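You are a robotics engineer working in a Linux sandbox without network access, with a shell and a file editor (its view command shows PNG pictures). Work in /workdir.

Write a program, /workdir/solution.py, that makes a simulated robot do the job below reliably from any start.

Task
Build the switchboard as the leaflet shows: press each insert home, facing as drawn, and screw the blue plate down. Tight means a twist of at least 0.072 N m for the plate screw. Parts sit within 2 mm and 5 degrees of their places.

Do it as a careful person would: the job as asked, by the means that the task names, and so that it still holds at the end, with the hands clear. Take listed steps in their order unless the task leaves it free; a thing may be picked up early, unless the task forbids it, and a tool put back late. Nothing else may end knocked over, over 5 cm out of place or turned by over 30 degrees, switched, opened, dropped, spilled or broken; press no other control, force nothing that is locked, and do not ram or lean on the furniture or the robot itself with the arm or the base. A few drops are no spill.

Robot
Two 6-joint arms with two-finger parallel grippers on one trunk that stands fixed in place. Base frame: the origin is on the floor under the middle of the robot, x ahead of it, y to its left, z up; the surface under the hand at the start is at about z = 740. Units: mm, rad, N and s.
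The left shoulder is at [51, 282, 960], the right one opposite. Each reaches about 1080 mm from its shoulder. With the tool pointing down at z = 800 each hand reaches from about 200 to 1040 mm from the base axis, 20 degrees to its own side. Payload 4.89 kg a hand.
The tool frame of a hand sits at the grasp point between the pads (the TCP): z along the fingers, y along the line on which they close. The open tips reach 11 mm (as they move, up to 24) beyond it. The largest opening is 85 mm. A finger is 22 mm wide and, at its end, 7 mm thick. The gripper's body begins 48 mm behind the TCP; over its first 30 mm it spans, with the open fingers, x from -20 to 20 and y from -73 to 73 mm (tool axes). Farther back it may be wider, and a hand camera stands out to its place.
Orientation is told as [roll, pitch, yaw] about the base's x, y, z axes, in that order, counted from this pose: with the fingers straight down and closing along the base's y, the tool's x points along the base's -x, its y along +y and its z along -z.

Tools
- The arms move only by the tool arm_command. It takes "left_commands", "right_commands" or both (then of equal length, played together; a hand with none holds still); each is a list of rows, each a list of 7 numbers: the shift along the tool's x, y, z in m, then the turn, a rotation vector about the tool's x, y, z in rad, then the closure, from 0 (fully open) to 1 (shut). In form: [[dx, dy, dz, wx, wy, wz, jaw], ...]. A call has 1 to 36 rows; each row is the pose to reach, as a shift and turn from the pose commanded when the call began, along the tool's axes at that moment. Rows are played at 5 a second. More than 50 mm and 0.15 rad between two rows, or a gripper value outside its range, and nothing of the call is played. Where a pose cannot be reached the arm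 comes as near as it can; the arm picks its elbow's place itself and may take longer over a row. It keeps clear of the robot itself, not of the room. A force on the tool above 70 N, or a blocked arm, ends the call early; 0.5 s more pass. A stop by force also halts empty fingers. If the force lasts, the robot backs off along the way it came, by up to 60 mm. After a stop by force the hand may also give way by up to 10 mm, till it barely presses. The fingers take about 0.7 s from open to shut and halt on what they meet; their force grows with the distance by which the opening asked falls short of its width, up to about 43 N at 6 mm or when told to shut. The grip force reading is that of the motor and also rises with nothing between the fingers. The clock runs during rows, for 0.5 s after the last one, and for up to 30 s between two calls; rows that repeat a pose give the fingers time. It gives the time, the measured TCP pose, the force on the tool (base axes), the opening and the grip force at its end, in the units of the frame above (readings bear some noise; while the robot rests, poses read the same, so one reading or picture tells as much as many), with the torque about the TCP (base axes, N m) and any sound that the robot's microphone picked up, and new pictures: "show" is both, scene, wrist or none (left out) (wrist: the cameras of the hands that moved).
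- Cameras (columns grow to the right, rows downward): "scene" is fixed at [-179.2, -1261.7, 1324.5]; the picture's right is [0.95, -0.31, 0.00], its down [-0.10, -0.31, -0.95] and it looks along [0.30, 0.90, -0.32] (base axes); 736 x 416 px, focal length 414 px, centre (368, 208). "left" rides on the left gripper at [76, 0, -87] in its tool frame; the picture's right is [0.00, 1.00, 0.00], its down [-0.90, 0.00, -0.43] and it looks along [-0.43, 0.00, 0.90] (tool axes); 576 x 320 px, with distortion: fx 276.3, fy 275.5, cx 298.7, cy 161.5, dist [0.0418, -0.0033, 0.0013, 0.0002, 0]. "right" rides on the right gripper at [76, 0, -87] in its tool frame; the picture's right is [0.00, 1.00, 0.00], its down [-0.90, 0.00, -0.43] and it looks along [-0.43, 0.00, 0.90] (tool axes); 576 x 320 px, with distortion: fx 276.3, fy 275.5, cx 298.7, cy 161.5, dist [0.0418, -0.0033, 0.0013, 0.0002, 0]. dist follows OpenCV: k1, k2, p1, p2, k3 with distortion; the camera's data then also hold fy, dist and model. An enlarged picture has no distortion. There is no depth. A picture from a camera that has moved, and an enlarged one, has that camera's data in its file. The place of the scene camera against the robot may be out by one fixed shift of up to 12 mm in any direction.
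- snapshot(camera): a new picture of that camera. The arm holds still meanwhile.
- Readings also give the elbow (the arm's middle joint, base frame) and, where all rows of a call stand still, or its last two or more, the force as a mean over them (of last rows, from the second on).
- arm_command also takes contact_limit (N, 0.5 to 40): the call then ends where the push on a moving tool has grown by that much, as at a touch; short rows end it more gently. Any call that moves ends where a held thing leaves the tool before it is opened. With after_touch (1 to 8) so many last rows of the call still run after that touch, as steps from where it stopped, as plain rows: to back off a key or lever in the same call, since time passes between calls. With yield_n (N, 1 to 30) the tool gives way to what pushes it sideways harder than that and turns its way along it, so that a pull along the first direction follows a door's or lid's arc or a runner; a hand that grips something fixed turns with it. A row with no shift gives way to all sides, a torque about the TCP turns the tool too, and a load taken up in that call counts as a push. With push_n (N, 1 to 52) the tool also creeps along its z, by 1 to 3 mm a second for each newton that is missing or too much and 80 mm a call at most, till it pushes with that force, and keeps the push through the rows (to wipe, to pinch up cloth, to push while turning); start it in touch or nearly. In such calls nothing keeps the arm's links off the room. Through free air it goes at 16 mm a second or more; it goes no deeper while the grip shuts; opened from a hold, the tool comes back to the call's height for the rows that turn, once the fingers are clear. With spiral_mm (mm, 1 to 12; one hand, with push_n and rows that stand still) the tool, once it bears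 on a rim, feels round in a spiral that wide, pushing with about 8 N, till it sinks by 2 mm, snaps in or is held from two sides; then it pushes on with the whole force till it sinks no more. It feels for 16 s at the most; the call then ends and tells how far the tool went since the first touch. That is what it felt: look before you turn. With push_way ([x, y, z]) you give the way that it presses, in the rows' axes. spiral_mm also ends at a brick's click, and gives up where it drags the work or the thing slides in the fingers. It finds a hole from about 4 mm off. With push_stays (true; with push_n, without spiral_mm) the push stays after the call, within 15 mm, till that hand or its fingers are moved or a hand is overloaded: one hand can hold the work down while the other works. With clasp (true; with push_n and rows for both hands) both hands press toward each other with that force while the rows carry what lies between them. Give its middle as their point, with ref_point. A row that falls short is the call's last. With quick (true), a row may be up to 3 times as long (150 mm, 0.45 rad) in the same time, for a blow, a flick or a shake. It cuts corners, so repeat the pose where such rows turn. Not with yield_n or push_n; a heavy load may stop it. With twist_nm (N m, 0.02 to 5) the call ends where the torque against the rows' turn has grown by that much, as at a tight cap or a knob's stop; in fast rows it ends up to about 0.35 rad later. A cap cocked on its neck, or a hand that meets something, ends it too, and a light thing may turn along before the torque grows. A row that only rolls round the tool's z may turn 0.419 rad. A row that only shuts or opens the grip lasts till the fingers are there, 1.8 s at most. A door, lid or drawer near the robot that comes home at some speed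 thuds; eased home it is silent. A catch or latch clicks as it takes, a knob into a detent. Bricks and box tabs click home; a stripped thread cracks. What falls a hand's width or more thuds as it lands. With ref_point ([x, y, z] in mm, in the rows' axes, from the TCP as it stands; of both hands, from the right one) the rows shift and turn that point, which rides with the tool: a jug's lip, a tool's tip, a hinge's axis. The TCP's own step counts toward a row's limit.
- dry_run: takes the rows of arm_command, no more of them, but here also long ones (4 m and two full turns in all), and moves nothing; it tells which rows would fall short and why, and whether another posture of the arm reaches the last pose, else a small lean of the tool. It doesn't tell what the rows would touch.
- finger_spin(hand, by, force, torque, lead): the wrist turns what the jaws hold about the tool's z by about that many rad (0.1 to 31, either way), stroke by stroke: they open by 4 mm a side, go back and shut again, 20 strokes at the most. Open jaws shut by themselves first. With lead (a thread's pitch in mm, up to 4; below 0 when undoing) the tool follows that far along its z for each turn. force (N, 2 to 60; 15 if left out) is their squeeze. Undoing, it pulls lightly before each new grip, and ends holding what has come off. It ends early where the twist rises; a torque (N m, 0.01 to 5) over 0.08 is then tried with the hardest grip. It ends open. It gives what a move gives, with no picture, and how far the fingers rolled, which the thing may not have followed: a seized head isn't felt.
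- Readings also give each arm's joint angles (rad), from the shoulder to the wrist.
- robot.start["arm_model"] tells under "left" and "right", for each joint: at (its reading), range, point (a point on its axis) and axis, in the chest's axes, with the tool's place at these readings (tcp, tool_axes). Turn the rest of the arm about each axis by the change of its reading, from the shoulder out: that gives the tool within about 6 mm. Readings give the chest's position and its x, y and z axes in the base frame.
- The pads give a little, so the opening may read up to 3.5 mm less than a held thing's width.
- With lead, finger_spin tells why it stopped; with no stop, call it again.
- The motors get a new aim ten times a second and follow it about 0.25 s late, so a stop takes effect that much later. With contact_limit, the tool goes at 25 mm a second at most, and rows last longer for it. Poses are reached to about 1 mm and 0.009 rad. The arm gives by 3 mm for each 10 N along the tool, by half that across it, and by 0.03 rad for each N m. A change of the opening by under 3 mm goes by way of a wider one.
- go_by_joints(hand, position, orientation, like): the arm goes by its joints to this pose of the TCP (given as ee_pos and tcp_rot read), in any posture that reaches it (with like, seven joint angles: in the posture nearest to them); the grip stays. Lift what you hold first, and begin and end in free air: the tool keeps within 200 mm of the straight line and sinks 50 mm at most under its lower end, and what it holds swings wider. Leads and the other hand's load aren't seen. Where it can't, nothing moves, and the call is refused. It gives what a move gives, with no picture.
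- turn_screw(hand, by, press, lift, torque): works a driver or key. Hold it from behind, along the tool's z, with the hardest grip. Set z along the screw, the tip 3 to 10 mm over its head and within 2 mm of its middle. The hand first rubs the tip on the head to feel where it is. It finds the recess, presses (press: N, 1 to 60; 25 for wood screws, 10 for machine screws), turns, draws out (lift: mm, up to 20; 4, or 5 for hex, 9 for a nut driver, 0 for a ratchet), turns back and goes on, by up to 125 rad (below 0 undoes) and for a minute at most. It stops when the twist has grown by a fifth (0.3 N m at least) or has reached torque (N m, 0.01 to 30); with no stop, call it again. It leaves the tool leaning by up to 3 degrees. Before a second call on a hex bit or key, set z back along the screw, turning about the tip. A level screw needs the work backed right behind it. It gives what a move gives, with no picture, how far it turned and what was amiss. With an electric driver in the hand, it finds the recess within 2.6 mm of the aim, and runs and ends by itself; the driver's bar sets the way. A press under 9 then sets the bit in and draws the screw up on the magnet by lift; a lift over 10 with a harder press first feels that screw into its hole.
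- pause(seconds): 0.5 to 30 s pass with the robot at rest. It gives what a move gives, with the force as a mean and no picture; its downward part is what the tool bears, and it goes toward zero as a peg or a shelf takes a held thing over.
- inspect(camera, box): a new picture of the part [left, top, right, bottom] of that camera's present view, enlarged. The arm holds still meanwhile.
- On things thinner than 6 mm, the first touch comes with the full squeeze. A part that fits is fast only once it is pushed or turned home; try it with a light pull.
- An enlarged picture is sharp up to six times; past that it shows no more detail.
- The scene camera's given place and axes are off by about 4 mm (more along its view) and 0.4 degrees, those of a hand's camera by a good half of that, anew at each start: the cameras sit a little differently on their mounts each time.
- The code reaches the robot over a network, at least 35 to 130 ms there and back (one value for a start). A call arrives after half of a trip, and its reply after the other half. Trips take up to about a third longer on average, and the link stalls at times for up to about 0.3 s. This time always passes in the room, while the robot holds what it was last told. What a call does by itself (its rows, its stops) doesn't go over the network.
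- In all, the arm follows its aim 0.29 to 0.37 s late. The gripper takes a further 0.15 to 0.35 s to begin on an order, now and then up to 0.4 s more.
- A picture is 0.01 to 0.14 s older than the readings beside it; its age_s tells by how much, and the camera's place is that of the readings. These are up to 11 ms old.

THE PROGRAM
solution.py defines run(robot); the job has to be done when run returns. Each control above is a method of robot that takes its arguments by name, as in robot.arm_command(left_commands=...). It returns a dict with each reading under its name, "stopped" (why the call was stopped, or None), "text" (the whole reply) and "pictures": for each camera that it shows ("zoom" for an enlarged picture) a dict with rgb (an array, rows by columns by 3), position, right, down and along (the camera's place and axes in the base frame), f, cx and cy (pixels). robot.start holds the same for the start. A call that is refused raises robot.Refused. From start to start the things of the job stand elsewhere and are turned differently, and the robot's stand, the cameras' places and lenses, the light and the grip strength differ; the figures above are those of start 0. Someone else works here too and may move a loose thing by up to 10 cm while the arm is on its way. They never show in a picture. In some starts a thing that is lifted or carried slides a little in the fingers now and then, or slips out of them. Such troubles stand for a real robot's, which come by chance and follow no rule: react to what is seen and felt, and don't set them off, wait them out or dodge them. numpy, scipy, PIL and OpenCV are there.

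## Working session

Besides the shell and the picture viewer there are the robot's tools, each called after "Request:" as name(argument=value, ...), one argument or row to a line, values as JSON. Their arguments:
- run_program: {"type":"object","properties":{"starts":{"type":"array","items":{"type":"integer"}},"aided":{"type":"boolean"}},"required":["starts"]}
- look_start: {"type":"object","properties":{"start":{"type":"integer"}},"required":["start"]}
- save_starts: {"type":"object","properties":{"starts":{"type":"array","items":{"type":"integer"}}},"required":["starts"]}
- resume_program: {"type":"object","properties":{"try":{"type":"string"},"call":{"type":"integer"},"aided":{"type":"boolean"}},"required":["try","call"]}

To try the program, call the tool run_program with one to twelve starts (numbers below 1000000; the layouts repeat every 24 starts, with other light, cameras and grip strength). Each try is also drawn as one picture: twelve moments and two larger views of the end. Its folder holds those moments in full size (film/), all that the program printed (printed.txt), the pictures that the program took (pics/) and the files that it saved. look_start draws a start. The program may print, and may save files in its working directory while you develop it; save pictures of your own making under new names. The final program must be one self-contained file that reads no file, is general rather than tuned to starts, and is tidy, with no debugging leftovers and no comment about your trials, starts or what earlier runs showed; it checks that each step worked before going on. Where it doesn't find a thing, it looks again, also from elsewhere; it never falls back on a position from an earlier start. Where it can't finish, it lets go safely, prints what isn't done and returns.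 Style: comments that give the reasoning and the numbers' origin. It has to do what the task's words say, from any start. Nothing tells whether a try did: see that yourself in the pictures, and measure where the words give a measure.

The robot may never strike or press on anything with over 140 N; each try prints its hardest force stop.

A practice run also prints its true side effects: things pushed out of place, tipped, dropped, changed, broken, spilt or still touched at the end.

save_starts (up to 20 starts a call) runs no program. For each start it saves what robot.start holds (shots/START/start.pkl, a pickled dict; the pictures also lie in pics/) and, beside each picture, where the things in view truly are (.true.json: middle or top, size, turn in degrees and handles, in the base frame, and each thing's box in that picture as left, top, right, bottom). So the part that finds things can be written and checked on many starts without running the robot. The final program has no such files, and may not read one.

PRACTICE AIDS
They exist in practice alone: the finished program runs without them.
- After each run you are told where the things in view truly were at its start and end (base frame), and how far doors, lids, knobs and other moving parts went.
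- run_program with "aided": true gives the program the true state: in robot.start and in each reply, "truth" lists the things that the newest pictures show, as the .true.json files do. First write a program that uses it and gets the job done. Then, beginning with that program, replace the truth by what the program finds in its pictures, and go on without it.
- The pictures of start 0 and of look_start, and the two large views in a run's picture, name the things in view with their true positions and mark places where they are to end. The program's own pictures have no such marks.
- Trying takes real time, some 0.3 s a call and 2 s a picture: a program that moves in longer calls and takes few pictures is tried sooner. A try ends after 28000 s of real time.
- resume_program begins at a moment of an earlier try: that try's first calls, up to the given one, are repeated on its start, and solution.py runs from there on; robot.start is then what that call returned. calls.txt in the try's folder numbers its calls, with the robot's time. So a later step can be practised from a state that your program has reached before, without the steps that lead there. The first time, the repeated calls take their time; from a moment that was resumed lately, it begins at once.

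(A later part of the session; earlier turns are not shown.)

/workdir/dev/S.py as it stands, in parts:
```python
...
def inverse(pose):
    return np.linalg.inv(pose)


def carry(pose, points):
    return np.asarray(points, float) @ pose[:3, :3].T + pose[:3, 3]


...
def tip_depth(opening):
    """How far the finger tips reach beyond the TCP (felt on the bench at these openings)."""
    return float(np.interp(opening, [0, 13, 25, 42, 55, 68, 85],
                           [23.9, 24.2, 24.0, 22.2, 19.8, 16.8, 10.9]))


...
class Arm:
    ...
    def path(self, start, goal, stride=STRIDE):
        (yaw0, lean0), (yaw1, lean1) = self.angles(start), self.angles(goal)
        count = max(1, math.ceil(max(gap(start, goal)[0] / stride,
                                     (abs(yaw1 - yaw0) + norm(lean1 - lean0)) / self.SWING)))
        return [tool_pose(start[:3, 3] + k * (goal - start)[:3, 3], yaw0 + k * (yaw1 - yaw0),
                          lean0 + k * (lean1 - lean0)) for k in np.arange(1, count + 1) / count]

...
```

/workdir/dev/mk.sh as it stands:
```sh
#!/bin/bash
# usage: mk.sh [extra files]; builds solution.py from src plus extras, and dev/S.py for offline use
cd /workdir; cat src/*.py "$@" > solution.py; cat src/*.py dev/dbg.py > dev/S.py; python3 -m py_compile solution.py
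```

```bash
cd /workdir; grep " K " runs/034_start57/out.txt | head -130 | cut -c1-220; free -m; nproc
```

```text
 1191   K h5.7 off [1.3 1.6] F [-0.1 -2.2  5.4] sw101 held [ 73.8   0.3 106.7] sl0.703 754.9 1.3 738.7 y-100.0 v153 tip[-0.7  0.2]   
 1202   K h5.6 off [1.6 2. ] F [ 1.3 -1.5  6.9] sw101 held [ 73.7   0.6 106.8] sl0.702 754.4 1.5 738.7 y-100.0 v154 tip[-0.1 -0.3]   
 1215   K h5.7 off [2.2 1.2] F [-0.1 -1.5  4.1] sw101 held [ 73.9   0.3 106.6] sl0.704 754.5 1.4 738.7 y-100.0 v155 tip[0.3 0.3]   
 1229   K h5.7 off [1.7 1.8] F [ 0.1 -3.6  4. ] sw101 held [ 74.2   0.3 106.7] sl0.706 754.2 1.4 738.7 y-99.9 v156 tip[0.3 0. ]   
 1242   K h5.5 off [2.8 1.7] F [-1.3 -1.4  5. ] sw101 held [ 74.1   0.8 107.2] sl0.702 754.2 2.0 738.7 y-99.9 v157 tip[-0.2 -0.5]   
 1254   K h5.0 off [2.8 1.7] F [ 0.7 -1.9  4.2] sw100 held [ 74.8   1.1 106.9] sl0.708 754.2 2.3 738.7 y-99.9 v158 tip[ 0.9 -0.3]   
 1267   K h5.0 off [2.  1.8] F [-0.1 -4.1  4.8] sw101 held [ 75.4   1.1 106.6] sl0.715 753.9 2.2 738.7 y-99.8 v159 tip[0.9 0. ]   
 1281   K h4.9 off [2.3 1.9] F [ 0.7 -3.8  5.9] sw100 held [ 76.    1.4 106.4] sl0.720 753.8 2.9 738.7 y-99.8 v160 tip[ 0.7 -0.3]   
 1292   K h4.3 off [2.  1.5] F [ 0.7 -2.7  6.4] sw101 held [ 76.3   0.9 106.6] sl0.721 753.3 2.8 738.7 y-99.8 v161 tip[0.4 0.4]   
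 1306   K h4.4 off [2.4 2. ] F [ 1.4 -3.9  5.6] sw101 held [ 76.4   1.4 106.6] sl0.721 753.3 3.1 738.7 y-99.8 v162 tip[ 0.1 -0.5]   
 1332   K h3.8 off [2.6 2.2] F [ 1.2 -3.4  5.6] sw101 held [ 76.3   1.3 107.1] sl0.719 753.0 3.9 738.9 y-99.7 v166 tip[-0.7 -0.3]   
 1346   K h3.9 off [1.8 1.7] F [ 1.1 -1.7  6.1] sw101 held [ 76.7   1.3 106.8] sl0.723 752.0 3.9 738.9 y-99.7 v167 tip[ 0.4 -0. ]   
 1358   K h3.6 off [0.8 1.5] F [ 2.  -2.3  6.9] sw101 held [ 77.2   1.2 106.6] sl0.728 751.8 3.7 738.9 y-99.7 v168 tip[0.7 0.2]   
 1372   K h3.3 off [1.5 1.6] F [-0.1 -1.5  6.6] sw100 held [ 76.4   1.3 107.4] sl0.717 751.7 3.7 738.9 y-99.7 v169 tip[-1.1 -0.2]   
 1385   K h3.3 off [0.8 1.1] F [-0.2 -1.3  6.3] sw101 held [ 77.1   1.3 106.9] sl0.726 751.5 3.6 738.9 y-99.8 v170 tip[1. 0.]   
 1397   K h3.0 off [0.1 1.7] F [-0.4 -0.3  6. ] sw101 held [ 76.1   1.8 107.9] sl0.712 751.2 3.7 738.9 y-99.8 v171 tip[-1.3 -0.5]   
 1409   K h2.9 off [1.2 1.1] F [ 0.1 -0.3  6.8] sw101 held [ 74.8   1.6 109.2] sl0.693 751.3 3.9 738.9 y-99.8 v172 tip[-1.8  0.2]   
 1423   K h2.7 off [2.  1.7] F [-1.2 -0.3  4.8] sw101 held [ 74.2   2.1 109.9] sl0.684 751.5 3.7 738.9 y-99.7 v173 tip[-0.8 -0.4]   
 1434   K h2.4 off [0.8 1.4] F [-1.1  0.2  7.2] sw101 held [ 75.    2.4 109.4] sl0.694 751.4 3.9 738.9 y-99.6 v174 tip[ 1.1 -0.3]   
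 1448   K h2.3 off [1.2 1.5] F [ 0.9 -1.6  6.3] sw100 held [ 74.2   2.7 110.3] sl0.682 751.4 4.0 738.9 y-99.6 v175 tip[-1.1 -0.3]   
 1474   K h1.9 off [1.5 1.6] F [1.7 0.8 3.6] sw101 held [ 73.4   2.6 111.4] sl0.670 752.0 4.0 738.9 y-99.2 v179 tip[-1.   0.2]   
 1488   K h1.5 off [1.4 1.4] F [0.9 0.4 6.8] sw100 held [ 73.1   3.  111.7] sl0.666 751.9 4.1 738.9 y-99.1 v180 tip[-0.4 -0.4]   
 1501   K h1.8 off [1.3 1.8] F [0.  0.8 4.8] sw101 held [ 73.6   3.4 111.2] sl0.673 751.8 4.1 738.9 y-99.0 v181 tip[ 0.6 -0.3]   
 1512   K h1.6 off [1.6 1.4] F [ 0.7 -0.1  7.3] sw101 held [ 73.6   3.2 111.3] sl0.672 752.3 4.0 738.9 y-99.0 v182 tip[0.1 0.2]   
 1525   K h1.3 off [0.  1.3] F [-0.7  0.   2.3] sw52 held [ 73.4   3.7 111.7] sl0.669 752.1 4.1 738.9 y-99.0 v183 tip[-0.3 -0.5] the torque grew by t  
 1535   K h1.1 off [0.2 1.1] F [-0.9  0.   2.8] sw61 held [ 73.3   4.  111.9] sl0.667 752.2 4.2 738.9 y-99.0 v184 tip[-0.1 -0.2]  the torque grew by   
 1674   K h5.5 off [1.4 1.8] F [ 0.7 -0.9  5.6] sw101 held [ 72.6   1.5 106.6] sl0.713 752.3 4.3 739.6 y-99.4 v199 tip[-1.2 -0.3]   
 1688   K h5.4 off [2.3 2.5] F [ 1.2 -0.6  4.9] sw101 held [ 72.7   1.8 106.6] sl0.714 752.2 4.5 739.6 y-99.4 v200 tip[ 0.  -0.3]   
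 1702   K h5.2 off [0.9 1.7] F [ 2.9 -1.4  4.9] sw101 held [ 73.2   1.7 106.1] sl0.721 752.1 4.5 739.6 y-99.4 v201 tip[0.7 0.1]   
 1716   K h5.2 off [1.4 1.9] F [ 1.2 -1.6  5.5] sw101 held [ 72.8   1.8 106.6] sl0.714 751.3 4.9 739.6 y-99.5 v202 tip[-0.6 -0.1]   
 1729   K h5.2 off [0.9 1.8] F [ 0.4 -2.2  6.1] sw101 held [ 73.4   1.9 106.2] sl0.721 751.0 5.0 739.6 y-99.5 v203 tip[ 0.8 -0.1]   
 1743   K h5.0 off [1. 2.] F [ 0.9 -2.   5.4] sw100 held [ 73.6   2.2 106.4] sl0.721 751.2 5.0 739.6 y-99.6 v204 tip[ 0.2 -0.3]   
 1757   K h4.7 off [1.1 1.8] F [ 2.4 -2.4  6.7] sw100 held [ 74.    1.6 106.3] sl0.725 751.1 5.0 739.6 y-99.6 v205 tip[0.6 0.6]   
 1768   K h4.6 off [1.4 1.8] F [ 0.3 -2.   6.2] sw101 held [ 74.1   1.6 106.5] sl0.724 749.8 6.4 739.6 y-99.6 v206 tip[0.1 0. ]   
 1781   K h4.2 off [0.7 2.1] F [ 1.5 -3.2  4.7] sw101 held [ 75.1   1.6 106. ] sl0.734 749.6 6.6 739.6 y-99.7 v207 tip[1.3 0. ]   
 1795   K h4.2 off [2.2 1.9] F [-0.6 -1.5  5.9] sw101 held [ 74.8   1.7 106.4] sl0.729 749.1 7.5 739.6 y-99.7 v208 tip[-0.4 -0.1]   
 1953   K h3.5 off [1.8 1.4] F [ 0.8 -3.4  4.5] sw101 held [ 75.6   1.2 106.7] sl0.745 749.4 7.7 739.6 y-100.0 v230 tip[-2.8  0. ]   
 1966   K h3.4 off [1.4 1.4] F [ 1.6 -2.5  6.3] sw101 held [ 75.7   1.3 106.7] sl0.746 749.3 7.6 739.6 y-100.0 v231 tip[ 0.1 -0.2]   
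 1979   K h3.4 off [1.  1.8] F [ 1.1 -4.8  4.9] sw101 held [ 75.8   1.5 106.6] sl0.747 748.9 7.9 739.6 y-100.0 v232 tip[ 0.2 -0.1]   
 1994   K h3.2 off [1.7 1.3] F [ 1.  -2.3  6.5] sw100 held [ 75.2   1.5 107.3] sl0.738 749.0 8.0 739.6 y-100.0 v233 tip[-0.8 -0. ]   
 2007   K h3.1 off [1.4 1.7] F [-0.1 -2.6  6.2] sw101 held [ 75.2   1.6 107.6] sl0.736 748.9 8.1 739.6 y-100.0 v234 tip[-0.1 -0.1]   
 2020   K h2.8 off [0.3 1.5] F [ 1.5 -2.4  6.4] sw100 held [ 75.1   1.9 108. ] sl0.733 748.8 8.3 739.6 y-100.1 v235 tip[-0.1 -0.2]   
 2034   K h2.5 off [1.4 1.2] F [ 1.  -2.1  5.6] sw101 held [ 73.6   2.  109.5] sl0.712 748.7 8.5 739.6 y-100.1 v236 tip[-2.  -0.2]   
 2047   K h2.2 off [0.3 1.5] F [ 1.2 -1.   3.8] sw101 held [ 74.2   1.9 109.1] sl0.719 748.4 8.2 739.6 y-100.1 v237 tip[0.8 0.1]   
 2059   K h2.3 off [0.9 1.5] F [-0.6 -0.4  6.3] sw101 held [ 73.5   2.2 109.8] sl0.709 748.4 8.6 739.6 y-100.2 v238 tip[-0.9 -0.2]   
 2071   K h1.9 off [1.  1.4] F [ 1.  -0.4  5.1] sw101 held [ 73.4   2.3 110.1] sl0.707 748.4 8.6 739.6 y-100.2 v239 tip[-0.  -0.1]   
 2095   K h1.5 off [1.  1.4] F [ 0.2 -0.8  4.5] sw101 held [ 72.9   2.  110.9] sl0.701 748.3 8.4 739.6 y-100.3 v243 tip[-1.4  0.2]   
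 2109   K h1.4 off [1.2 1.6] F [1.9 0.2 4. ] sw101 held [ 72.9   2.4 110.9] sl0.701 748.2 8.5 739.6 y-100.3 v244 tip[-0.  -0.3]   
 2120   K h1.1 off [0.9 1.3] F [1.2 0.1 5.7] sw101 held [ 72.7   2.7 111.2] sl0.698 748.1 8.6 739.6 y-100.3 v245 tip[-0.2 -0.3]   
 2134   K h1.5 off [0.3 1.4] F [1.2 0.9 6.4] sw101 held [ 72.6   2.9 111.2] sl0.697 748.3 8.6 739.6 y-100.3 v246 tip[-0.1 -0.2]   
 2144   K h1.0 off [0.1 1.1] F [-0.8 -0.2  1.7] sw26 held [ 71.8   3.3 112.1] sl0.686 747.1 8.7 739.6 y-100.5 v247 tip[-1.  -0.4] the torque grew by t  
 2152   K h1.3 off [0.2 1.1] F [-0.5 -1.2  1. ] sw35 held [ 72.3   3.3 111.7] sl0.692 747.0 8.5 739.6 y-100.6 v248 tip[0.6 0. ] the torque grew by t  
 2225   K h5.8 off [2.2 2.4] F [ 0.2 -0.4  6.7] sw101 held [ 73.5   1.7 105.9] sl0.713 747.1 8.2 739.8 y-100.8 v256 tip[-0.8 -1. ]   
 2237   K h5.8 off [0.3 2.3] F [ 3.3 -2.2  6.3] sw101 held [ 75.    2.  104.6] sl0.732 746.4 8.5 739.8 y-100.7 v257 tip[ 2.1 -0.2]   
 2251   K h5.8 off [0.9 2.2] F [ 0.5 -2.9  6.4] sw101 held [ 75.1   2.5 104.7] sl0.732 745.5 9.1 739.8 y-100.8 v258 tip[ 0.1 -0.5]   
 2265   K h5.3 off [0.2 1.8] F [ 1.6 -1.6  6.1] sw101 held [ 75.8   2.2 104.2] sl0.740 744.8 9.4 739.8 y-100.8 v259 tip[1.  0.3]   
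 2278   K h5.3 off [-0.   1.9] F [ 0.8 -3.3  6. ] sw101 held [ 76.5   2.3 103.7] sl0.749 744.7 9.6 739.8 y-100.9 v260 tip[ 1.  -0.1]   
 2288   K h5.4 off [0.3 1.7] F [ 0.6 -1.6  4.1] sw101 held [ 76.9   2.4 103.6] sl0.752 743.5 10.8 739.8 y-101.0 v261 tip[ 0.5 -0.1]   
 2302   K h5.1 off [0.8 1.6] F [ 0.8 -1.4  5.5] sw101 held [ 77.2   2.3 103.7] sl0.753 743.0 11.3 739.8 y-101.2 v262 tip[0.4 0.1]   
 2314   K h4.9 off [0.2 1.4] F [ 0.7 -1.5  6.8] sw101 held [ 78.3   2.1 103.1] sl0.764 741.7 12.2 739.8 y-101.3 v263 tip[1.4 0.1]   
 2326   K h4.5 off [0.2 1.5] F [ 1.7 -1.7  6.2] sw101 held [ 79.    2.  102.8] sl0.772 741.2 12.5 739.8 y-101.4 v264 tip[1.  0.1]   
 2338   K h4.3 off [-0.2  0.8] F [ 0.5 -1.7  6.1] sw101 held [ 79.7   1.6 102.3] sl0.779 740.7 12.9 739.8 y-101.6 v265 tip[1.  0.5]   
 2361   K h3.5 off [0.4 2. ] F [ 1.9 -3.   4.5] sw101 held [ 80.2   1.9 102.7] sl0.783 742.4 11.7 740.0 y-103.3 v269 tip[-0.2 -0.6]   
 2389   K h3.6 off [0.6 1.8] F [ 0.5 -2.3  6.6] sw101 held [ 80.2   1.9 103. ] sl0.784 741.6 12.7 740.0 y-103.7 v274 tip[-0.4 -1. ]   
 2402   K h3.3 off [0.2 2.2] F [ 0.6 -3.3  5.3] sw101 held [ 79.7   1.9 103.5] sl0.776 740.3 13.4 740.0 y-103.7 v275 tip[-0.8 -0. ]   
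 2416   K h3.4 off [-0.3  1.6] F [ 1.7 -2.5  5.6] sw101 held [ 79.5   1.7 103.6] sl0.774 740.1 13.7 740.0 y-103.8 v276 tip[-0.2  0.2]   
 2427   K h3.4 off [-0.5  1.2] F [ 2.1 -1.3  5.3] sw101 held [ 79.1   1.9 104.2] sl0.767 739.9 14.1 740.0 y-103.9 v277 tip[-0.6 -0.2]   
 2441   K h2.8 off [-1.1  1.6] F [ 2.2 -1.2  5.3] sw101 held [ 78.2   2.6 105.2] sl0.754 739.2 14.5 740.0 y-104.0 v278 tip[-1.2 -0.7]   
 2454   K h2.9 off [-0.6  1.8] F [ 2.1 -1.2  5.6] sw101 held [ 77.4   2.8 105.9] sl0.744 738.4 14.8 740.0 y-104.1 v279 tip[-1.1 -0.2]   
 2467   K h2.6 off [-0.6  1.4] F [ 0.6 -0.6  6.6] sw101 held [ 77.6   2.5 106. ] sl0.744 737.7 15.0 740.0 y-104.1 v280 tip[0.2 0.4]   
 2481   K h2.4 off [0.1 1.1] F [-0.4 -0.3  6.4] sw101 held [ 77.2   2.3 106.5] sl0.738 737.5 15.1 740.0 y-104.2 v281 tip[-0.5  0.2]   
 2494   K h2.4 off [-0.8  1.2] F [ 0.6 -0.2  6.1] sw101 held [ 77.8   3.1 106.1] sl0.744 737.4 15.3 740.0 y-104.3 v282 tip[ 0.8 -0.8]   
 2508   K h2.2 off [-0.5  1.1] F [-0.5 -1.2  5.2] sw101 held [ 77.9   3.2 106.2] sl0.745 737.2 15.4 740.0 y-104.3 v283 tip[ 0.2 -0.2]   
 2532   K h1.3 off [-0.4  0.3] F [ 0.3 -2.   6.3] sw101 held [ 77.7   2.8 107.7] sl0.739 739.0 14.8 739.7 y-105.3 v287 tip[-0.7  0.2]   
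 2546   K h1.3 off [0.6 1.3] F [-0.4 -1.1  5.6] sw101 held [ 75.9   2.8 109.3] sl0.715 738.4 14.8 739.7 y-105.1 v288 tip[-2.4  0. ]   
 2559   K h1.0 off [0.5 1.8] F [ 0.2 -0.9  5.6] sw101 held [ 75.8   4.1 109.6] sl0.713 738.4 15.3 739.7 y-105.1 v289 tip[-0.2 -1.3]   
 2572   K h1.3 off [-0.7  1.3] F [-1.2 -0.3  1.5] sw36 held [ 75.7   4.5 109.6] sl0.712 738.2 15.5 739.7 y-105.1 v290 tip[-0.1 -0.4] the torque grew by t  
 2579   K h1.1 off [-0.3  1.1] F [-0.1  0.1  1.3] sw46 held [ 75.7   4.2 109.8] sl0.711 738.2 15.3 739.7 y-105.1 v291 tip[-0.   0.3] the torque grew by t  
 2654   K h5.8 off [-0.5  1.6] F [ 1.1 -1.2  7.5] sw101 held [ 74.4   1.4 105. ] sl0.731 737.5 15.1 739.7 y-105.3 v299 tip[0.4 0.1]   
 2666   K h6.0 off [0.3 1.8] F [ 1.1 -0.7  6.4] sw101 held [ 74.    1.6 105.3] sl0.726 737.1 15.6 739.7 y-105.3 v300 tip[-0.5 -0.2]   
 2680   K h5.6 off [0.3 1.7] F [ 0.3 -1.1  6.7] sw101 held [ 74.3   1.4 105.3] sl0.729 736.5 16.0 739.7 y-105.2 v301 tip[0.5 0.2]   
 2694   K h5.6 off [1.  1.9] F [ 1.2 -1.4  6.4] sw101 held [ 74.1   1.4 105.7] sl0.724 736.0 16.5 739.7 y-105.1 v302 tip[-0.3 -0. ]   
 2708   K h5.3 off [0.4 2.3] F [ 2.  -3.2  7.2] sw101 held [ 74.4   1.7 105.7] sl0.727 735.1 17.4 739.7 y-105.0 v303 tip[ 0.4 -0.3]   
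 2722   K h5.2 off [0.1 1.7] F [ 1.4 -2.2  7.7] sw101 held [ 75.4   1.6 105. ] sl0.738 733.0 19.3 739.7 y-104.9 v304 tip[1.3 0.1]   
 2736   K h5.0 off [0.8 2.1] F [ 1.2 -2.3  6.8] sw101 held [ 75.1   1.8 105.6] sl0.732 733.0 19.8 739.7 y-104.8 v305 tip[-0.4 -0.2]   
 2749   K h4.8 off [-0.1  1.4] F [ 0.7 -2.4  3.4] sw100 held [ 76.5   1.8 104.6] sl0.748 732.6 20.4 739.7 y-104.7 v306 tip[ 1.9 -0. ]   
 2762   K h4.5 off [0.2 1.8] F [ 2.1 -2.8  4.4] sw101 held [ 76.7   1.5 104.7] sl0.749 731.2 21.2 739.7 y-104.6 v307 tip[0.3 0.3]   
 2776   K h4.5 off [0.2 2.4] F [ 1.8 -4.   3.9] sw101 held [ 77.2   1.6 104.5] sl0.754 730.8 21.5 739.7 y-104.6 v308 tip[ 0.7 -0.1]   
 2800   K h4.0 off [0.7 2.1] F [ 1.5 -4.1  6.7] sw101 held [ 77.2   1.6 105.1] sl0.752 733.5 19.8 739.8 y-102.9 v312 tip[-1.3 -0.3]   
 2812   K h4.0 off [0.6 1.8] F [ 2.3 -3.2  6.3] sw101 held [ 77.    1.4 105.3] sl0.750 731.4 21.4 739.8 y-102.8 v313 tip[-0.2  0.2]   
 2826   K h3.7 off [0.3 1.3] F [ 1.9 -2.5  5.1] sw101 held [ 77.    1.2 105.5] sl0.748 730.1 22.3 739.8 y-102.7 v314 tip[-0.   0.2]   
 2840   K h3.6 off [0.8 1.7] F [ 0.4 -1.7  5. ] sw101 held [ 76.6   1.4 105.9] sl0.743 729.0 23.6 739.8 y-102.6 v315 tip[-0.5 -0.2]   
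 2852   K h3.4 off [-0.   1.4] F [ 2.3 -1.3  6.2] sw101 held [ 76.8   1.3 105.9] sl0.744 728.3 24.1 739.8 y-102.5 v316 tip[0.2 0.2]   
 2865   K h3.2 off [0.4 1.6] F [ 0.8 -1.4  6.6] sw100 held [ 76.3   1.8 106.5] sl0.736 727.7 25.1 739.8 y-102.4 v317 tip[-0.7 -0.5]   
 2879   K h3.2 off [0.3 1.3] F [ 1.5 -1.3  7.8] sw101 held [ 75.6   1.7 107.3] sl0.726 727.6 25.0 739.8 y-102.4 v318 tip[-0.9  0.2]   
 2892   K h2.7 off [-0.   1.3] F [-0.3  0.1  6.1] sw101 held [ 75.8   1.6 107.4] sl0.727 726.9 24.8 739.8 y-102.3 v319 tip[0.3 0.1]   
 2906   K h2.7 off [-0.1  1.4] F [ 1.1 -0.8  6.2] sw100 held [ 76.    2.  107.3] sl0.729 727.0 24.8 739.8 y-102.3 v320 tip[ 0.2 -0.4]   
 2919   K h2.6 off [-0.3  1.3] F [ 0.7 -0.1  7. ] sw101 held [ 76.3   2.3 107.2] sl0.732 726.4 24.9 739.8 y-102.2 v321 tip[ 0.4 -0.3]   
 2944   K h1.6 off [-0.   1.5] F [ 0.7 -0.5  6.5] sw101 held [ 75.6   2.3 108.6] sl0.723 728.8 22.6 739.9 y-100.6 v325 tip[-1.8 -0.2]   
 2957   K h1.6 off [0.7 1.3] F [ 0.1 -0.7  6.9] sw101 held [ 75.1   2.6 109.1] sl0.716 729.5 22.6 739.9 y-100.6 v326 tip[-0.7 -0.3]   
 2969   K h1.3 off [1.  1.5] F [ 1.4 -1.3  5.5] sw101 held [ 73.9   3.  110.2] sl0.700 729.5 22.9 739.9 y-100.5 v327 tip[-1.5 -0.4]   
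 2983   K h1.2 off [0.8 2. ] F [0.1 0.2 5. ] sw101 held [ 73.9   3.3 110.3] sl0.699 729.2 22.7 739.9 y-100.4 v328 tip[-0.  -0.3]   
 2995   K h1.3 off [0.1 2.2] F [-0.5 -0.3  0.8] sw95 held [ 74.2   3.5 110.1] sl0.702 729.3 22.6 739.9 y-100.3 v329 tip[ 0.4 -0.3]  the torque grew by   
 3004   K h1.3 off [-0.4  0.3] F [-0.7 -0.7  1. ] sw14 held [ 73.8   3.5 110.6] sl0.697 729.5 22.4 739.9 y-100.2 v330 tip[-0.4  0.1] the torque grew by t  
               total        used        free      shared  buff/cache   available
Mem:            3987         393        2745          13        1100        3593
Swap:              0           0           0
2
```

```bash
cd /workdir; for s in 67 54 45; do echo == $s; grep -n -B7 -A3 "left the fingers" runs/034_start$s/out.txt | grep -v "^--" | cut -c1-200 | grep -i -B7 -A3 "screwdriver\|driver" | head -60; done
```

```text
== 67
695- 1461   K h1.6 off [1.4 0.6] F [-0.7 -2.2  6.7] sw101 held [ 74.5  -0.8 104.4] sl0.730 568.5 36.3 739.5 y-97.5 v195 tip[1.3 0.4]   
696- 1475   K h1.5 off [0.4 0.5] F [ 1.2 -0.5  0.8] sw101 held [ 75.   -0.  104.3] sl0.733 568.4 36.1 739.5 y-97.5 v196 tip[ 0.6 -0.8] : the torque grew by  
697- 1486   K h1.7 off [-0.5  0.3] F [ 0.7  0.  -0.2] sw16 held [ 75.7  -0.3 104. ] sl0.741 569.7 36.3 739.5 y-97.5 v197 tip[1.  0.3]  the torque grew by   
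698- 1488  > recover
699- 1488   > set_down right (678.7 -511.5 744.4 y-10.4 t86.3)
700: 1498   ! set_down it left the fingers
701:While getting clear: it left the fingers
702- 1500 < use -> Plan(4.96 right screwdriver(632.1 -257.2 862.4 y53.4 t67.9) w26 [554.5 -489.0 766.4 y170 l0.79] seat(0.0 0.0 0.0 y-0.0 t0.0)) 
703- 1500 > use screwdriver  
704- 1500  > seek screwdriver(632.1 -257.2 862.4 y53.4 t67.9)
905- 2320   K h1.8 off [ 1.1 -0.1] F [ 0.3 -0.8  4.9] sw101 held [ 79.   -1.6 108.4] sl0.738 560.5 40.6 739.4 y-101.0 v286 tip[0.3 0.5]   
906- 2329   K h1.9 off [ 0.4 -0.6] F [ 1.2 -1.1  3.9] sw101 held [ 80.1  -1.3 107.6] sl0.751 560.0 40.5 739.4 y-100.9 v287 tip[ 1.5 -0.3]   
907- 2342   K h1.9 off [0.5 0.3] F [-0.6 -0.2  0.5] sw86 held [ 79.9  -1.3 108.2] sl0.745 560.0 40.4 739.4 y-100.9 v288 tip[-0.3 -0. ] : the torque grew by  
908- 2342   lower_tip 0.4
909- 2353   K h1.6 off [ 0.1 -0.1] F [ 0.5 -0.9 -0.5] sw6 held [ 80.5  -1.4 108.1] sl0.750 560.1 40.5 739.4 y-100.9 v289 tip[0.9 0.1]  the torque grew by   
910- 2355  > recover
911- 2355   > set_down right (678.7 -511.5 744.4 y-10.4 t86.3)
912: 2362   ! set_down it left the fingers
913:While getting clear: it left the fingers
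914- 2363 < use -> Plan(4.67 right screwdriver(470.8 -166.2 857.5 y151.6 t44.8) w26 [554.4 -489.9 766.4 y170 l0.79] seat(0.0 0.0 0.0 y-0.0 t0.0)) 
915- 2363 > use screwdriver  
916- 2363  > seek screwdriver(470.8 -166.2 857.5 y151.6 t44.8)
== 54
483- 1598   > recover
484- 1601   > seek charging outlet(828.8 51.2 788.0 y-97.8 t0.3)
485- 1618       fit [v145 v146 v147] board (782.8 -142.5 739.8 y-97.1 t0.0) d [-0.8 -0.   0.2] 0.5 g0.96
1029- 4101    < track_board [v323] -> True (781.7 -135.5 739.2 y-98.6 t0.0)
1030- 4114    lower_tip 0.5
1031- 4114   ! find_tip it has shifted too far in the fingers
1032- 4114  ! tighten it has shifted too far in the fingers
1033-The screwdriver: it has shifted too far in the fingers; trying again.
1034- 4114  > recover
1035- 4114   > set_down right (912.0 -591.9 744.6 y-11.9 t86.4)
1036: 4125   ! set_down it left the fingers
1037:While getting clear: it left the fingers
1038- 4127  > seek screwdriver(868.9 -411.4 894.8 y37.7 t82.2)
1039- 4145      fit [v325 v326 v327] board (779.2 -134.0 739.3 y-98.7 t0.0) d [-0.2  0.   0.1] 0.1 g0.95
1040- 4145   < track_board [v325 v326 v327] -> True (779.2 -134.0 739.3 y-98.7 t0.0)
== 45
1105- 3052   K h3.5 off [0.7 0.3] F [ 1.1 -1.9  6. ] sw101 held [ 76.5   1.3 107.4] sl0.746 694.3 -27.2 739.8 y-91.2 v339 tip[ 1.4 -0.2]   
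1106- 3065   K h3.7 off [ 0.5 -0.8] F [0.  0.6 6.2] sw101 held [ 76.8   2.1 107.1] sl0.750 693.9 -26.9 739.8 y-91.3 v340 tip[ 0.4 -0.7]   
1107- 3079   K h3.4 off [0.1 0. ] F [ 0.2 -0.8  4.7] sw101 held [ 75.7   2.7 108.5] sl0.734 693.8 -26.7 739.8 y-91.4 v341 tip[-1.5 -0.7]   
1108- 3091   K h3.3 off [-0.  -0.1] F [ 0.7 -0.5  5.9] sw101 held [ 75.2   2.7 109.2] sl0.725 693.6 -26.9 739.8 y-91.4 v342 tip[-0.7  0.1]   
1109- 3105   K h3.2 off [0.6 0.9] F [ 0.8 -1.5  5.1] sw101 held [ 74.3   2.8 110.4] sl0.711 693.6 -26.8 739.8 y-91.4 v343 tip[-1.2 -0.1]   
1110- 3118   K h2.6 off [-0.   0.2] F [ 0.6 -0.7  4.2] sw101 held [ 74.9   3.2 110.2] sl0.717 693.6 -26.9 739.8 y-91.5 v344 tip[ 0.8 -0.4]   
1111: 3128  ! tighten it left the fingers
1112:The screwdriver: it left the fingers; trying again.
1113- 3128  > recover
1114- 3130  > seek screwdriver(762.0 87.4 777.0 y-155.4 t0.5)
1115- 3145      fit [v346 v347 v348] board (694.5 -27.4 739.9 y-91.0 t0.0) d [0.1 0.1 0.1] 0.5 g0.94
```

```bash
cd /workdir; cat dev/fast.py dev/xh.py; ls runs/034_start67; grep -n "left the" runs/034_start*/calls.txt | cut -c1-250 | head -30
```

```text
# ---- dev: short survey (right arm; plate and screws only)
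def fast_survey(self, n=4):
    arm = self.arms[0]; self.find_board(arm); self.calibrate(arm); views = []
    for x, y in (-110, -20), (170, -20), (170, -270), (-110, -270), (-110, 230), (150, 230):
        views += self.overview(arm, *self.base[:2, 3] + (x, y), 400)
    low, high = self.base[:2, 3] - (300, 480), self.base[:2, 3] + (300, 400)
    pose, _ = scan([Evidence(v, self.scene()) for v in views], PLATE, shift(z=TABLE), low, self.base[:2, 3] + (200, -100), 1)[0]
    self.loose.append(Thing(PLATE, recognise(views, PLATE, pose, self.scene(), 4)[0])); self.learn(views)
    G = []
    for pose, l in scan([Evidence(v, self.scene()) for v in views], DRIVER, shift(z=TABLE) @ resting(DRIVER)[0], low - (0, 140), self.base[:2, 3] + (200, -250), 3):
        pose, g = recognise(views, DRIVER, pose, self.scene(), 4); G.append((g + l, Thing(DRIVER, pose)))
    t = max(G, key=lambda g: g[0])[1]; self.measure(t); self.loose.append(t); self.learn(views)
    allowed = self.bench.open & (self.bench.grown(self.bench.heights(self.scene()), 10) <= TABLE)
    G = []
    for pose, l in scan([Evidence(v, self.scene()) for v in views], SCREW, shift(z=TABLE), low, high, 10, lambda s: self.bench.under(allowed, s)):
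        pose, g = recognise(views, SCREW, pose, self.scene(), 4); G.append((g + l, Thing(SCREW, pose)))
    for _, t in sorted(G, key=lambda g: -g[0]):
        if n and norm((t.pose[:3, 3] - arm.foot)[:2]) < 900 and self.measure(t) > 0.55: self.loose.append(t); n -= 1
    self.learn(views)
    self.arms[1].span = 1.0; self.park = lambda arm: Job.park(self, arm) if arm is self.arms[0] else None

# ---- dev: plate, screws, tightening, put back
def _build(self):
    self.park(self.arms[1]); fast_survey(self, 4)
    arm = self.arms[0]; robot = arm.robot
    self.install(PLATE, [shift(z=RIM)])
    n = min(2, len([t for t in self.loose if t.shape is SCREW]))
    HOLES[:] = sorted(HOLES, key=lambda h: norm((carry(self.base, [*h, 0]) - arm.foot)[:2]))[0:3:2][:n]
    free = [shift(x, y, SEATED) for x, y in HOLES]
    while free:
        used = self.install(SCREW, free)
        free = [seat for seat in free if gap(seat, used)[0] > 1]
    self.fitted[-len(HOLES):] = [(SCREW, shift(*hole, SEATED + STARTED)) for hole in HOLES]
    while self.tight < len(HOLES):
        self.use(DRIVER, self.drivers, self.drive)
    self.put_back()
Job.build=_build
bench.npz
calls.txt
film
film.png
out.txt
pics
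printed.txt
solution.py
views.pkl
```

```bash
cd /workdir; tail -22 runs/034_start42/out.txt | cut -c1-260; tail -8 runs/034_start42/calls.txt | cut -c1-300; echo; grep -c "trying again\|getting clear" runs/034_start*/out.txt; grep -h "trying again\|getting clear" runs/034_start*/out.txt | cut -c1-90 | sort | uniq -c | sort -rn
```

```text
  501  < use -> Plan(0.29 right socket(828.8 -99.8 753.9 y-87.4 t0.2) w45 [900.3 -280.1 784.2 y90 l0.00] seat(26.0 34.0 14.0 y-0.0 t0.0)) 
  502 < install -> (26.0 34.0 14.0 y-0.0 t0.0) 
  502 > install regulator [(78.0 34.0 14.0 y-0.0 t0.0)]
  502  > use regulator  
  502   < plan regulator [Plan(0.14 right None w45  seat(78.0 34.0 14.0 y-0.0 t0.0)) Plan(0.17 right None w45  seat(78.0 34.0 14.0 y-0.0 t0.0)) Plan(0.34 right None w45  seat(78.0 34.0 14.0 y-0.0 t0.0)) Plan(0.35 right None w45  seat(78.0 34.0 14.0 y-0.0 t0.0)
  502   > pick Plan(1.04 right regulator(799.2 176.2 740.0 y65.7 t0.0) w45 [797.5 172.3 786.0 y66 l0.20] seat(78.0 34.0 14.0 y-0.0 t0.0))
  505      rec [v67] regulator (800.0 176.7 740.0 y65.0 t0.0) d [ 0.8  0.5 -0. ] 0.6 g0.88
  513    < servo (798.2 172.8 786.0 y65.0 t168.5) 0.60 0.02 -> None [ 0.3 -0.3 -0.1]
  513      fit [v68] regulator (800.0 176.7 740.0 y65.0 t0.0) d [-0. -0. -0.] 0.0 g0.77
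  513    < servo (798.2 172.8 786.0 y65.0 t168.5) 1.00 0.04 -> None [ 0.3 -0.3 -0.1]
  515    < grip 0 -> None tq0.01 [798.5 172.5 785.9 y65 l0.20] F[-0.7 -0.3  0.4] w44.8  
  515      fit [v69] regulator (800.5 176.6 740.0 y65.0 t0.2) d [ 0.  -0.1 -0. ] 0.2 g0.80
  518    ! comes_up it left the fingers
  518   ! pick it left the fingers
The regulator: it left the fingers; trying again.
  518   > recover
  519   > seek regulator(799.6 176.8 753.3 y65.1 t0.3)
  520   ! seek the right arm stopped short (stopped in row 1 (right hand): the held thing left the tool; the commanded pose is now the measured one)
  520  ! use the right arm stopped short (stopped in row 1 (right hand): the held thing left the tool; the commanded pose is now the measured one)
  520 ! install the right arm stopped short (stopped in row 1 (right hand): the held thing left the tool; the commanded pose is now the measured one)
Stopped: the right arm stopped short (stopped in row 1 (right hand): the held thing left the tool; the commanded pose is now the measured one).  Not put in: cream switch, pilot lamp, plate, main switch, fuse bridge, regulator, fuse base, cream switch, cream sw
  520 > recover
207 512.9 s inspect
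208 515.4 s arm_command
209 515.4 s inspect
210 517.7 s arm_command
211 519.3 s arm_command
212 520.4 s arm_command
213 521.9 s arm_command
214 530.0 s arm_command

runs/034_start26/out.txt:3
runs/034_start31/out.txt:2
runs/034_start36/out.txt:0
runs/034_start38/out.txt:1
runs/034_start42/out.txt:2
runs/034_start45/out.txt:4
runs/034_start52/out.txt:0
runs/034_start54/out.txt:6
runs/034_start57/out.txt:1
runs/034_start67/out.txt:16
runs/034_start68/out.txt:1
runs/034_start97/out.txt:1
      6 The screwdriver: the right arm stopped short (stopped in row 8 (right hand): the force on 
      6 The screwdriver: it has shifted too far in the fingers; trying again.
      3 While getting clear: it left the fingers
      3 The screwdriver: the right arm stopped short (stopped in row 9 (right hand): the force on 
      3 The screwdriver: the right arm stopped short (stopped in row 7 (right hand): the force on 
      3 The regulator: it left the fingers; trying again.
      2 The socket: it is not between the fingers; trying again.
      1 The socket: it left the fingers; trying again.
      1 The socket: it is not where it was seen; trying again.
      1 The screwdriver: it left the fingers; trying again.
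      1 The plate: it left the fingers; trying again.
      1 The plate: it does not go down over the inserts; trying again.
      1 The pilot lamp: it is not between the fingers; trying again.
      1 The fuse base: it has swung in the fingers; trying again.
      1 The cream switch: it left the fingers; trying again.
      1 The cream switch: it is not where it was seen; trying again.
      1 The cream switch: it does not snap in; trying again.
      1 The charging outlet: it left the fingers; trying again.
```

```bash
cd /workdir; ls runs/034_start67/film | head -20; python3 - <<'E'
import json,glob
for f in sorted(glob.glob('shots/9/pics/*scene*.true.json')):
    d=json.load(open(f))
    for t in (d if isinstance(d,list) else d.get('things',d)):
        print({k:v for k,v in t.items() if k in('name','centre','top','size','yaw')})
E
```

```text
00_0s.png
01_58s.png
02_153s.png
03_315s.png
04_487s.png
05_753s.png
06_1097s.png
07_1349s.png
08_1666s.png
09_2163s.png
10_2663s.png
11_3307s.png
{'name': 'wooden switchboard base', 'centre': [758.0, -5.0, 757.0], 'size': [244.0, 148.0, 34.0], 'yaw': -100.0}
{'name': 'blue face plate', 'centre': [775.0, -264.0, 746.0], 'size': [244.0, 148.0, 12.0], 'yaw': -6.0}
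{'name': 'three pin socket', 'centre': [1075.0, 303.0, 755.0], 'size': [45.0, 45.0, 30.0], 'yaw': 49.0}
{'name': 'three pin socket', 'centre': [667.0, 391.0, 755.0], 'size': [45.0, 45.0, 30.0], 'yaw': 8.0}
{'name': 'three pin socket', 'centre': [720.0, 277.0, 755.0], 'size': [45.0, 45.0, 30.0], 'yaw': 170.0}
{'name': 'iron regulator', 'centre': [899.0, -29.0, 759.0], 'size': [45.0, 45.0, 39.0], 'yaw': 175.0}
{'name': 'fuse base', 'centre': [802.0, 186.0, 755.0], 'size': [22.0, 45.0, 30.0], 'yaw': -11.0}
{'name': 'red main switch', 'centre': [818.0, 318.0, 757.0], 'size': [22.0, 45.0, 34.0], 'yaw': 56.0}
{'name': 'cream switch', 'centre': [947.0, 153.0, 757.0], 'size': [22.0, 45.0, 34.0], 'yaw': -143.0}
{'name': 'cream switch', 'centre': [880.0, 222.0, 757.0], 'size': [22.0, 45.0, 34.0], 'yaw': -160.0}
{'name': 'cream switch', 'centre': [912.0, 364.0, 757.0], 'size': [22.0, 45.0, 34.0], 'yaw': 99.0}
{'name': 'green pilot lamp', 'centre': [764.0, 415.0, 756.0], 'size': [22.0, 45.0, 32.0], 'yaw': 12.0}
{'name': 'black charging outlet', 'centre': [572.0, -98.0, 755.0], 'size': [22.0, 45.0, 30.0], 'yaw': 51.0}
{'name': 'white fuse bridge', 'centre': [597.0, 338.0, 752.0], 'size': [14.0, 32.0, 24.0], 'yaw': 173.0}
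{'name': 'plate screw', 'centre': [955.0, 63.0, 750.0], 'size': [9.0, 9.0, 20.0], 'yaw': 156.0}
{'name': 'plate screw', 'centre': [629.0, -121.0, 750.0], 'size': [9.0, 9.0, 20.0], 'yaw': 91.0}
```

View /workdir/runs/034_start67/film.png

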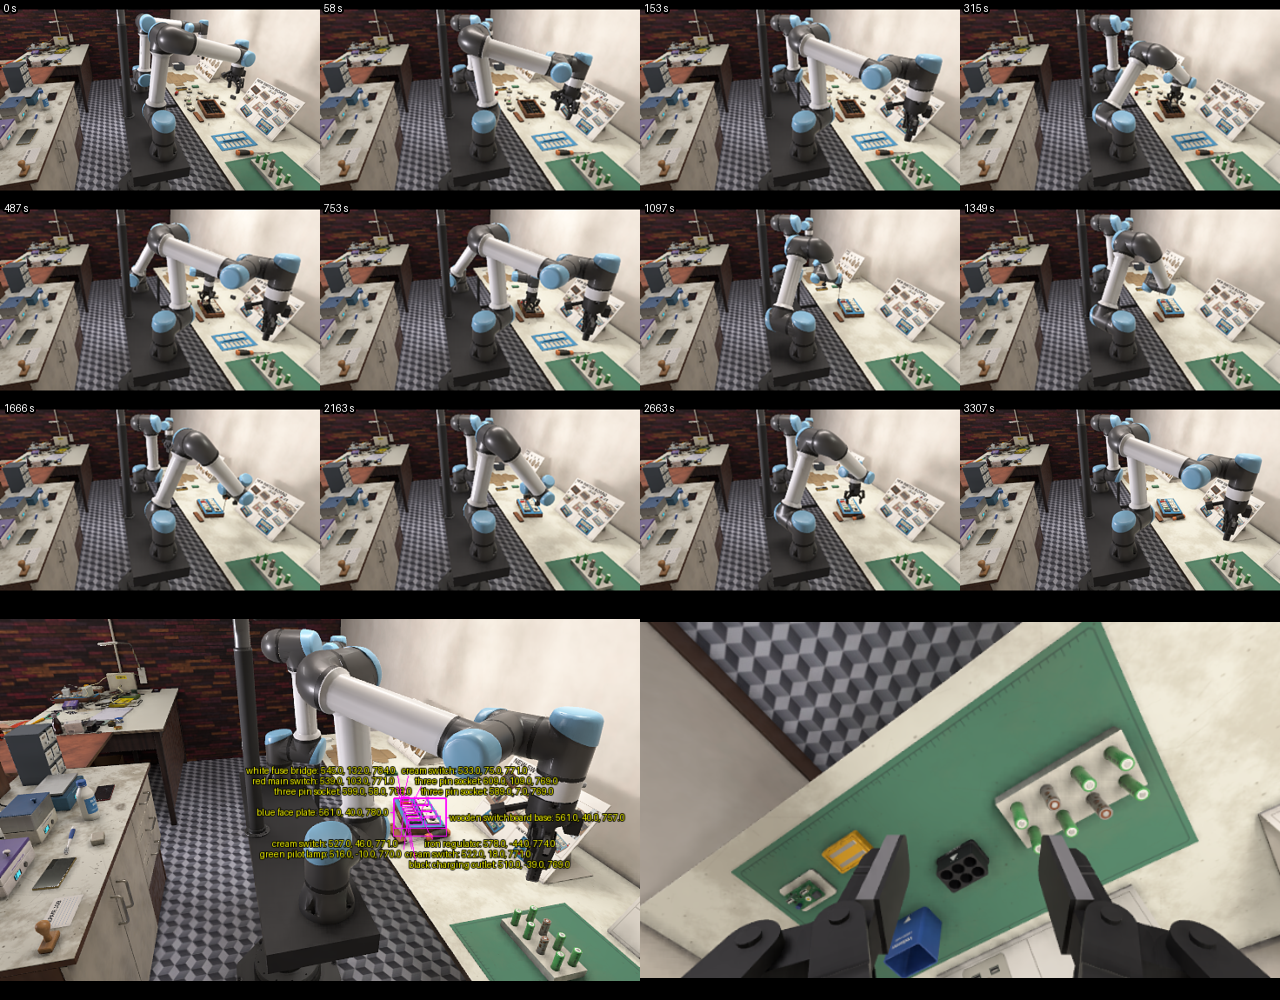

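```bash
cd /workdir; cat > dev/t40.py <<'E'
import sys,pickle,glob
sys.path.insert(0,'dev')
from S import *
np.set_printoptions(precision=1,suppress=True,linewidth=200)
for s in (67,54,45,57,26,31):
    f=open(f'runs/034_start{s}/views.pkl','rb'); out=[]; prev=None
    while True:
        try: v=pickle.load(f)
        except EOFError: break
        if v['load'] and v['load'][0]=='screwdriver':
            h=v['load'][1]; c=carry(inverse(h),[0,0,tip_depth(26)-3])
            out.append((v['n'],round(math.hypot(c[0],c[1])*np.sign(c[0]),1),round(c[2]),round(v['opening'],1)))
    print(s); 
    # print ends of holds
    for a,b in zip(out,out[1:]+[(999,)]):
        if b[0]-a[0]>1: print('   ',out[out.index(a)-2:out.index(a)+1])
E
dev/mk.sh; python3 dev/t40.py; grep -h -A9 "> set_down right.*t8[0-9]" runs/034_start{57,26,31,38}/out.txt | grep "fit" | awk '{print $3,$4,$10,$11,$12,$13,$14,$15,$16}' | sort -k1,1 -s | awk '{k=$1; if(k!=p) print; p=k}' | head -30
```

```text
67
    [(183, np.float64(2.7), 117, 26.9), (184, np.float64(2.7), 116, 26.9), (185, np.float64(2.6), 116, 25.7)]
    [(195, np.float64(0.1), 112, 26.5), (196, np.float64(0.1), 112, 26.5), (197, np.float64(0.2), 112, 26.5)]
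    [(249, np.float64(1.6), 117, 26.0), (250, np.float64(1.6), 117, 26.0), (251, np.float64(1.4), 118, 26.0)]
    [(287, np.float64(0.4), 118, 29.1), (288, np.float64(0.6), 118, 29.1), (289, np.float64(0.5), 119, 29.1)]
54
    []
    [(241, np.float64(1.0), 116, 25.2), (242, np.float64(0.9), 117, 25.2), (243, np.float64(1.0), 117, 25.2)]
    [(284, np.float64(0.5), 117, 27.9), (285, np.float64(0.4), 117, 27.9), (286, np.float64(0.3), 117, 28.0)]
    [(322, np.float64(3.4), 118, 27.2), (323, np.float64(2.9), 118, 27.2), (324, np.float64(2.8), 118, 27.2)]
    [(341, np.float64(0.3), 113, 26.7), (342, np.float64(0.4), 113, 26.7), (343, np.float64(0.4), 113, 26.7)]
    [(394, np.float64(4.3), 115, 25.9), (395, np.float64(4.3), 115, 25.9), (396, np.float64(4.4), 115, 25.9)]
    [(415, np.float64(1.1), 112, 26.6), (416, np.float64(1.2), 112, 26.6), (417, np.float64(1.2), 113, 26.6)]
45
    [(192, np.float64(2.6), 115, 26.6), (193, np.float64(2.5), 115, 26.6), (194, np.float64(2.4), 115, 26.6)]
    [(215, np.float64(1.7), 114, 26.7), (216, np.float64(1.7), 114, 26.7), (217, np.float64(1.9), 114, 26.4)]
    [(254, np.float64(2.1), 117, 27.9), (255, np.float64(1.9), 117, 28.0), (256, np.float64(1.7), 117, 28.0)]
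    [(293, np.float64(2.0), 117, 26.5), (294, np.float64(1.9), 117, 26.6), (295, np.float64(1.9), 117, 26.6)]
    [(343, np.float64(2.3), 116, 21.7), (344, np.float64(2.1), 117, 21.7), (345, np.float64(2.2), 117, 21.7)]
    [(344, np.float64(2.1), 117, 21.7), (345, np.float64(2.2), 117, 21.7), (380, np.float64(-4.9), 150, 30.0)]
    [(399, np.float64(1.0), 113, 24.2), (400, np.float64(1.0), 113, 24.2), (401, np.float64(1.0), 114, 22.9)]
57
    [(144, np.float64(1.6), 114, 27.3), (145, np.float64(0.8), 119, 26.8), (146, np.float64(-0.5), 119, 26.8)]
    [(183, np.float64(-1.4), 117, 28.5), (184, np.float64(-1.5), 117, 28.5), (185, np.float64(-1.5), 117, 28.5)]
    [(247, np.float64(2.4), 116, 27.8), (248, np.float64(2.2), 116, 27.8), (249, np.float64(2.3), 116, 27.8)]
    [(290, np.float64(1.0), 117, 27.7), (291, np.float64(1.0), 117, 27.7), (292, np.float64(1.0), 117, 27.7)]
    [(329, np.float64(1.1), 116, 28.1), (330, np.float64(1.1), 116, 28.1), (331, np.float64(1.0), 116, 28.1)]
26
    [(190, np.float64(0.4), 118, 28.2), (191, np.float64(0.3), 118, 28.2), (192, np.float64(0.4), 118, 27.7)]
    [(223, np.float64(1.7), 117, 27.5), (224, np.float64(1.7), 117, 27.5), (225, np.float64(2.0), 117, 27.5)]
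    [(237, np.float64(0.3), 112, 27.0), (238, np.float64(0.4), 112, 27.0), (239, np.float64(0.4), 112, 27.0)]
    [(298, np.float64(3.3), 116, 27.0), (299, np.float64(3.4), 116, 27.0), (300, np.float64(3.4), 116, 27.0)]
    [(337, np.float64(2.2), 118, 27.6), (338, np.float64(2.3), 118, 27.6), (339, np.float64(2.5), 118, 27.6)]
31
    [(204, np.float64(-0.8), 117, 28.0), (205, np.float64(-1.0), 117, 28.0), (206, np.float64(-1.2), 117, 27.5)]
    [(243, np.float64(0.6), 116, 25.8), (244, np.float64(0.5), 116, 25.8), (245, np.float64(0.3), 115, 25.8)]
    [(304, np.float64(1.4), 116, 26.1), (305, np.float64(1.4), 116, 26.1), (306, np.float64(1.3), 116, 26.1)]
    [(343, np.float64(-0.6), 116, 24.9), (344, np.float64(-0.8), 116, 24.9), (345, np.float64(-0.8), 116, 24.9)]
[v192] screwdriver d [-1.9 -0.2 -0.1] 0.9 g0.83 
[v199] screwdriver d [ 0.9 -0. -0.1] 0.5 g0.66
[v206] screwdriver d [-1.8 0.4 -0.1] 1.3 g0.77 
[v225] screwdriver d [ 0.3 -0.1 -0.2] 0.2 g0.79
[v239] screwdriver d [ 0.6 0.2 -0.3] 0.5 g0.78
[v245] screwdriver d [-1.5 0.2 -0.1] 1.4 g0.58 
[v259] screwdriver d [ 1. -0.1 0. ] 0.1
[v298] screwdriver d [-0.3 -0.2 -0.1] 0.7 g0.81 
[v300] screwdriver d [ 1.2 -0.1 -0.5] 0.2 g0.81
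[v306] screwdriver d [-1.2 0.2 -0.2] 1.4 g0.79 
[v338] screwdriver d [-0.3 -0.2 -0. ] 0.3 g0.77
[v339] screwdriver d [0.2 0.2 0.1] 1.1 g0.84 
[v345] screwdriver d [-3.2 0.5 0.1] 1.5 g0.63 
```

```bash
cd /workdir; cat > dev/t41.py <<'E'
import sys,pickle,glob
for s in (67,54,45,57,26,31,38,36,68):
    f=open(f'runs/034_start{s}/views.pkl','rb'); out=[]; prev=None
    while True:
        try: v=pickle.load(f)
        except EOFError: break
        if v['load'] and v['load'][0]=='screwdriver':
            if prev is None or v['n']-prev>1: out.append('\n   v%d:'%v['n'])
            if out[-1]!='%.1f'%v['opening']: out.append('%.1f'%v['opening'])
            prev=v['n']
    print(s,*out)
E
python3 dev/t41.py | cut -c1-200
```

```text
67 
   v152: 27.2 26.8 26.3 25.7 26.5 26.9 25.7 
   v189: 26.5 
   v208: 27.6 26.8 27.0 26.3 26.5 26.6 26.2 26.4 25.2 25.6 26.0 
   v255: 26.9 27.4 28.2 28.4 29.1
54 
   v204: 33.3 
   v208: 27.0 26.5 26.9 25.7 25.2 
   v247: 27.3 26.9 27.3 27.6 28.2 27.9 28.0 
   v290: 27.2 26.8 26.5 27.1 26.6 26.1 26.8 27.2 
   v335: 26.7 
   v347: 27.0 27.1 26.5 25.9 
   v400: 27.1 26.6
45 
   v171: 27.2 26.7 26.6 
   v198: 27.3 26.7 26.4 
   v221: 27.2 26.9 27.1 27.7 27.9 28.0 
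   v260: 26.8 26.2 27.2 27.3 26.5 26.6 
   v299: 27.4 26.9 26.2 25.8 25.2 24.8 23.4 23.2 22.8 22.6 21.9 21.7 
   v380: 30.0 
   v388: 24.2 22.9
57 
   v143: 27.3 26.8 
   v150: 27.1 27.7 27.9 28.5 
   v189: 27.1 26.6 27.3 27.8 
   v253: 26.6 27.0 27.9 27.7 
   v296: 27.2 26.9 27.6 28.1
26 
   v158: 26.7 27.0 27.4 28.3 28.2 27.7 
   v196: 27.1 27.5 
   v229: 27.0 
   v243: 27.2 27.0 
   v304: 26.9 27.0 26.9 27.2 27.0 27.6
31 
   v170: 27.6 26.7 27.1 27.5 28.0 27.5 
   v210: 25.8 26.5 26.1 26.4 25.4 25.8 
   v249: 27.3 26.9 26.5 25.4 26.1 
   v310: 26.5 27.2 27.4 25.8 26.4 24.9
38 
   v164: 27.5 26.7 27.0 27.7 27.5 
   v203: 27.0 26.5 26.9 27.0 27.3 26.7 
   v263: 26.8 27.3 27.5 
   v302: 27.3 26.7 27.1 27.0 27.7 27.6 27.8 28.0 27.6
36 
   v168: 27.1 26.7 27.2 26.8 26.6 26.7 27.3 26.4 
   v212: 27.1 27.0 26.5 27.1 27.3 25.5 26.0 
   v258: 27.0 26.9 25.9 26.4 26.6 25.6 26.0 24.7 
   v302: 27.0 26.3 26.8 27.1 26.9 27.4 27.6 26.9 25.9
68 
   v175: 27.3 26.7 27.1 
   v214: 27.3 26.6 27.2 27.6 28.4 
   v253: 27.4 26.8 27.3 28.1 27.7 
   v296: 27.2 26.7 27.3
```

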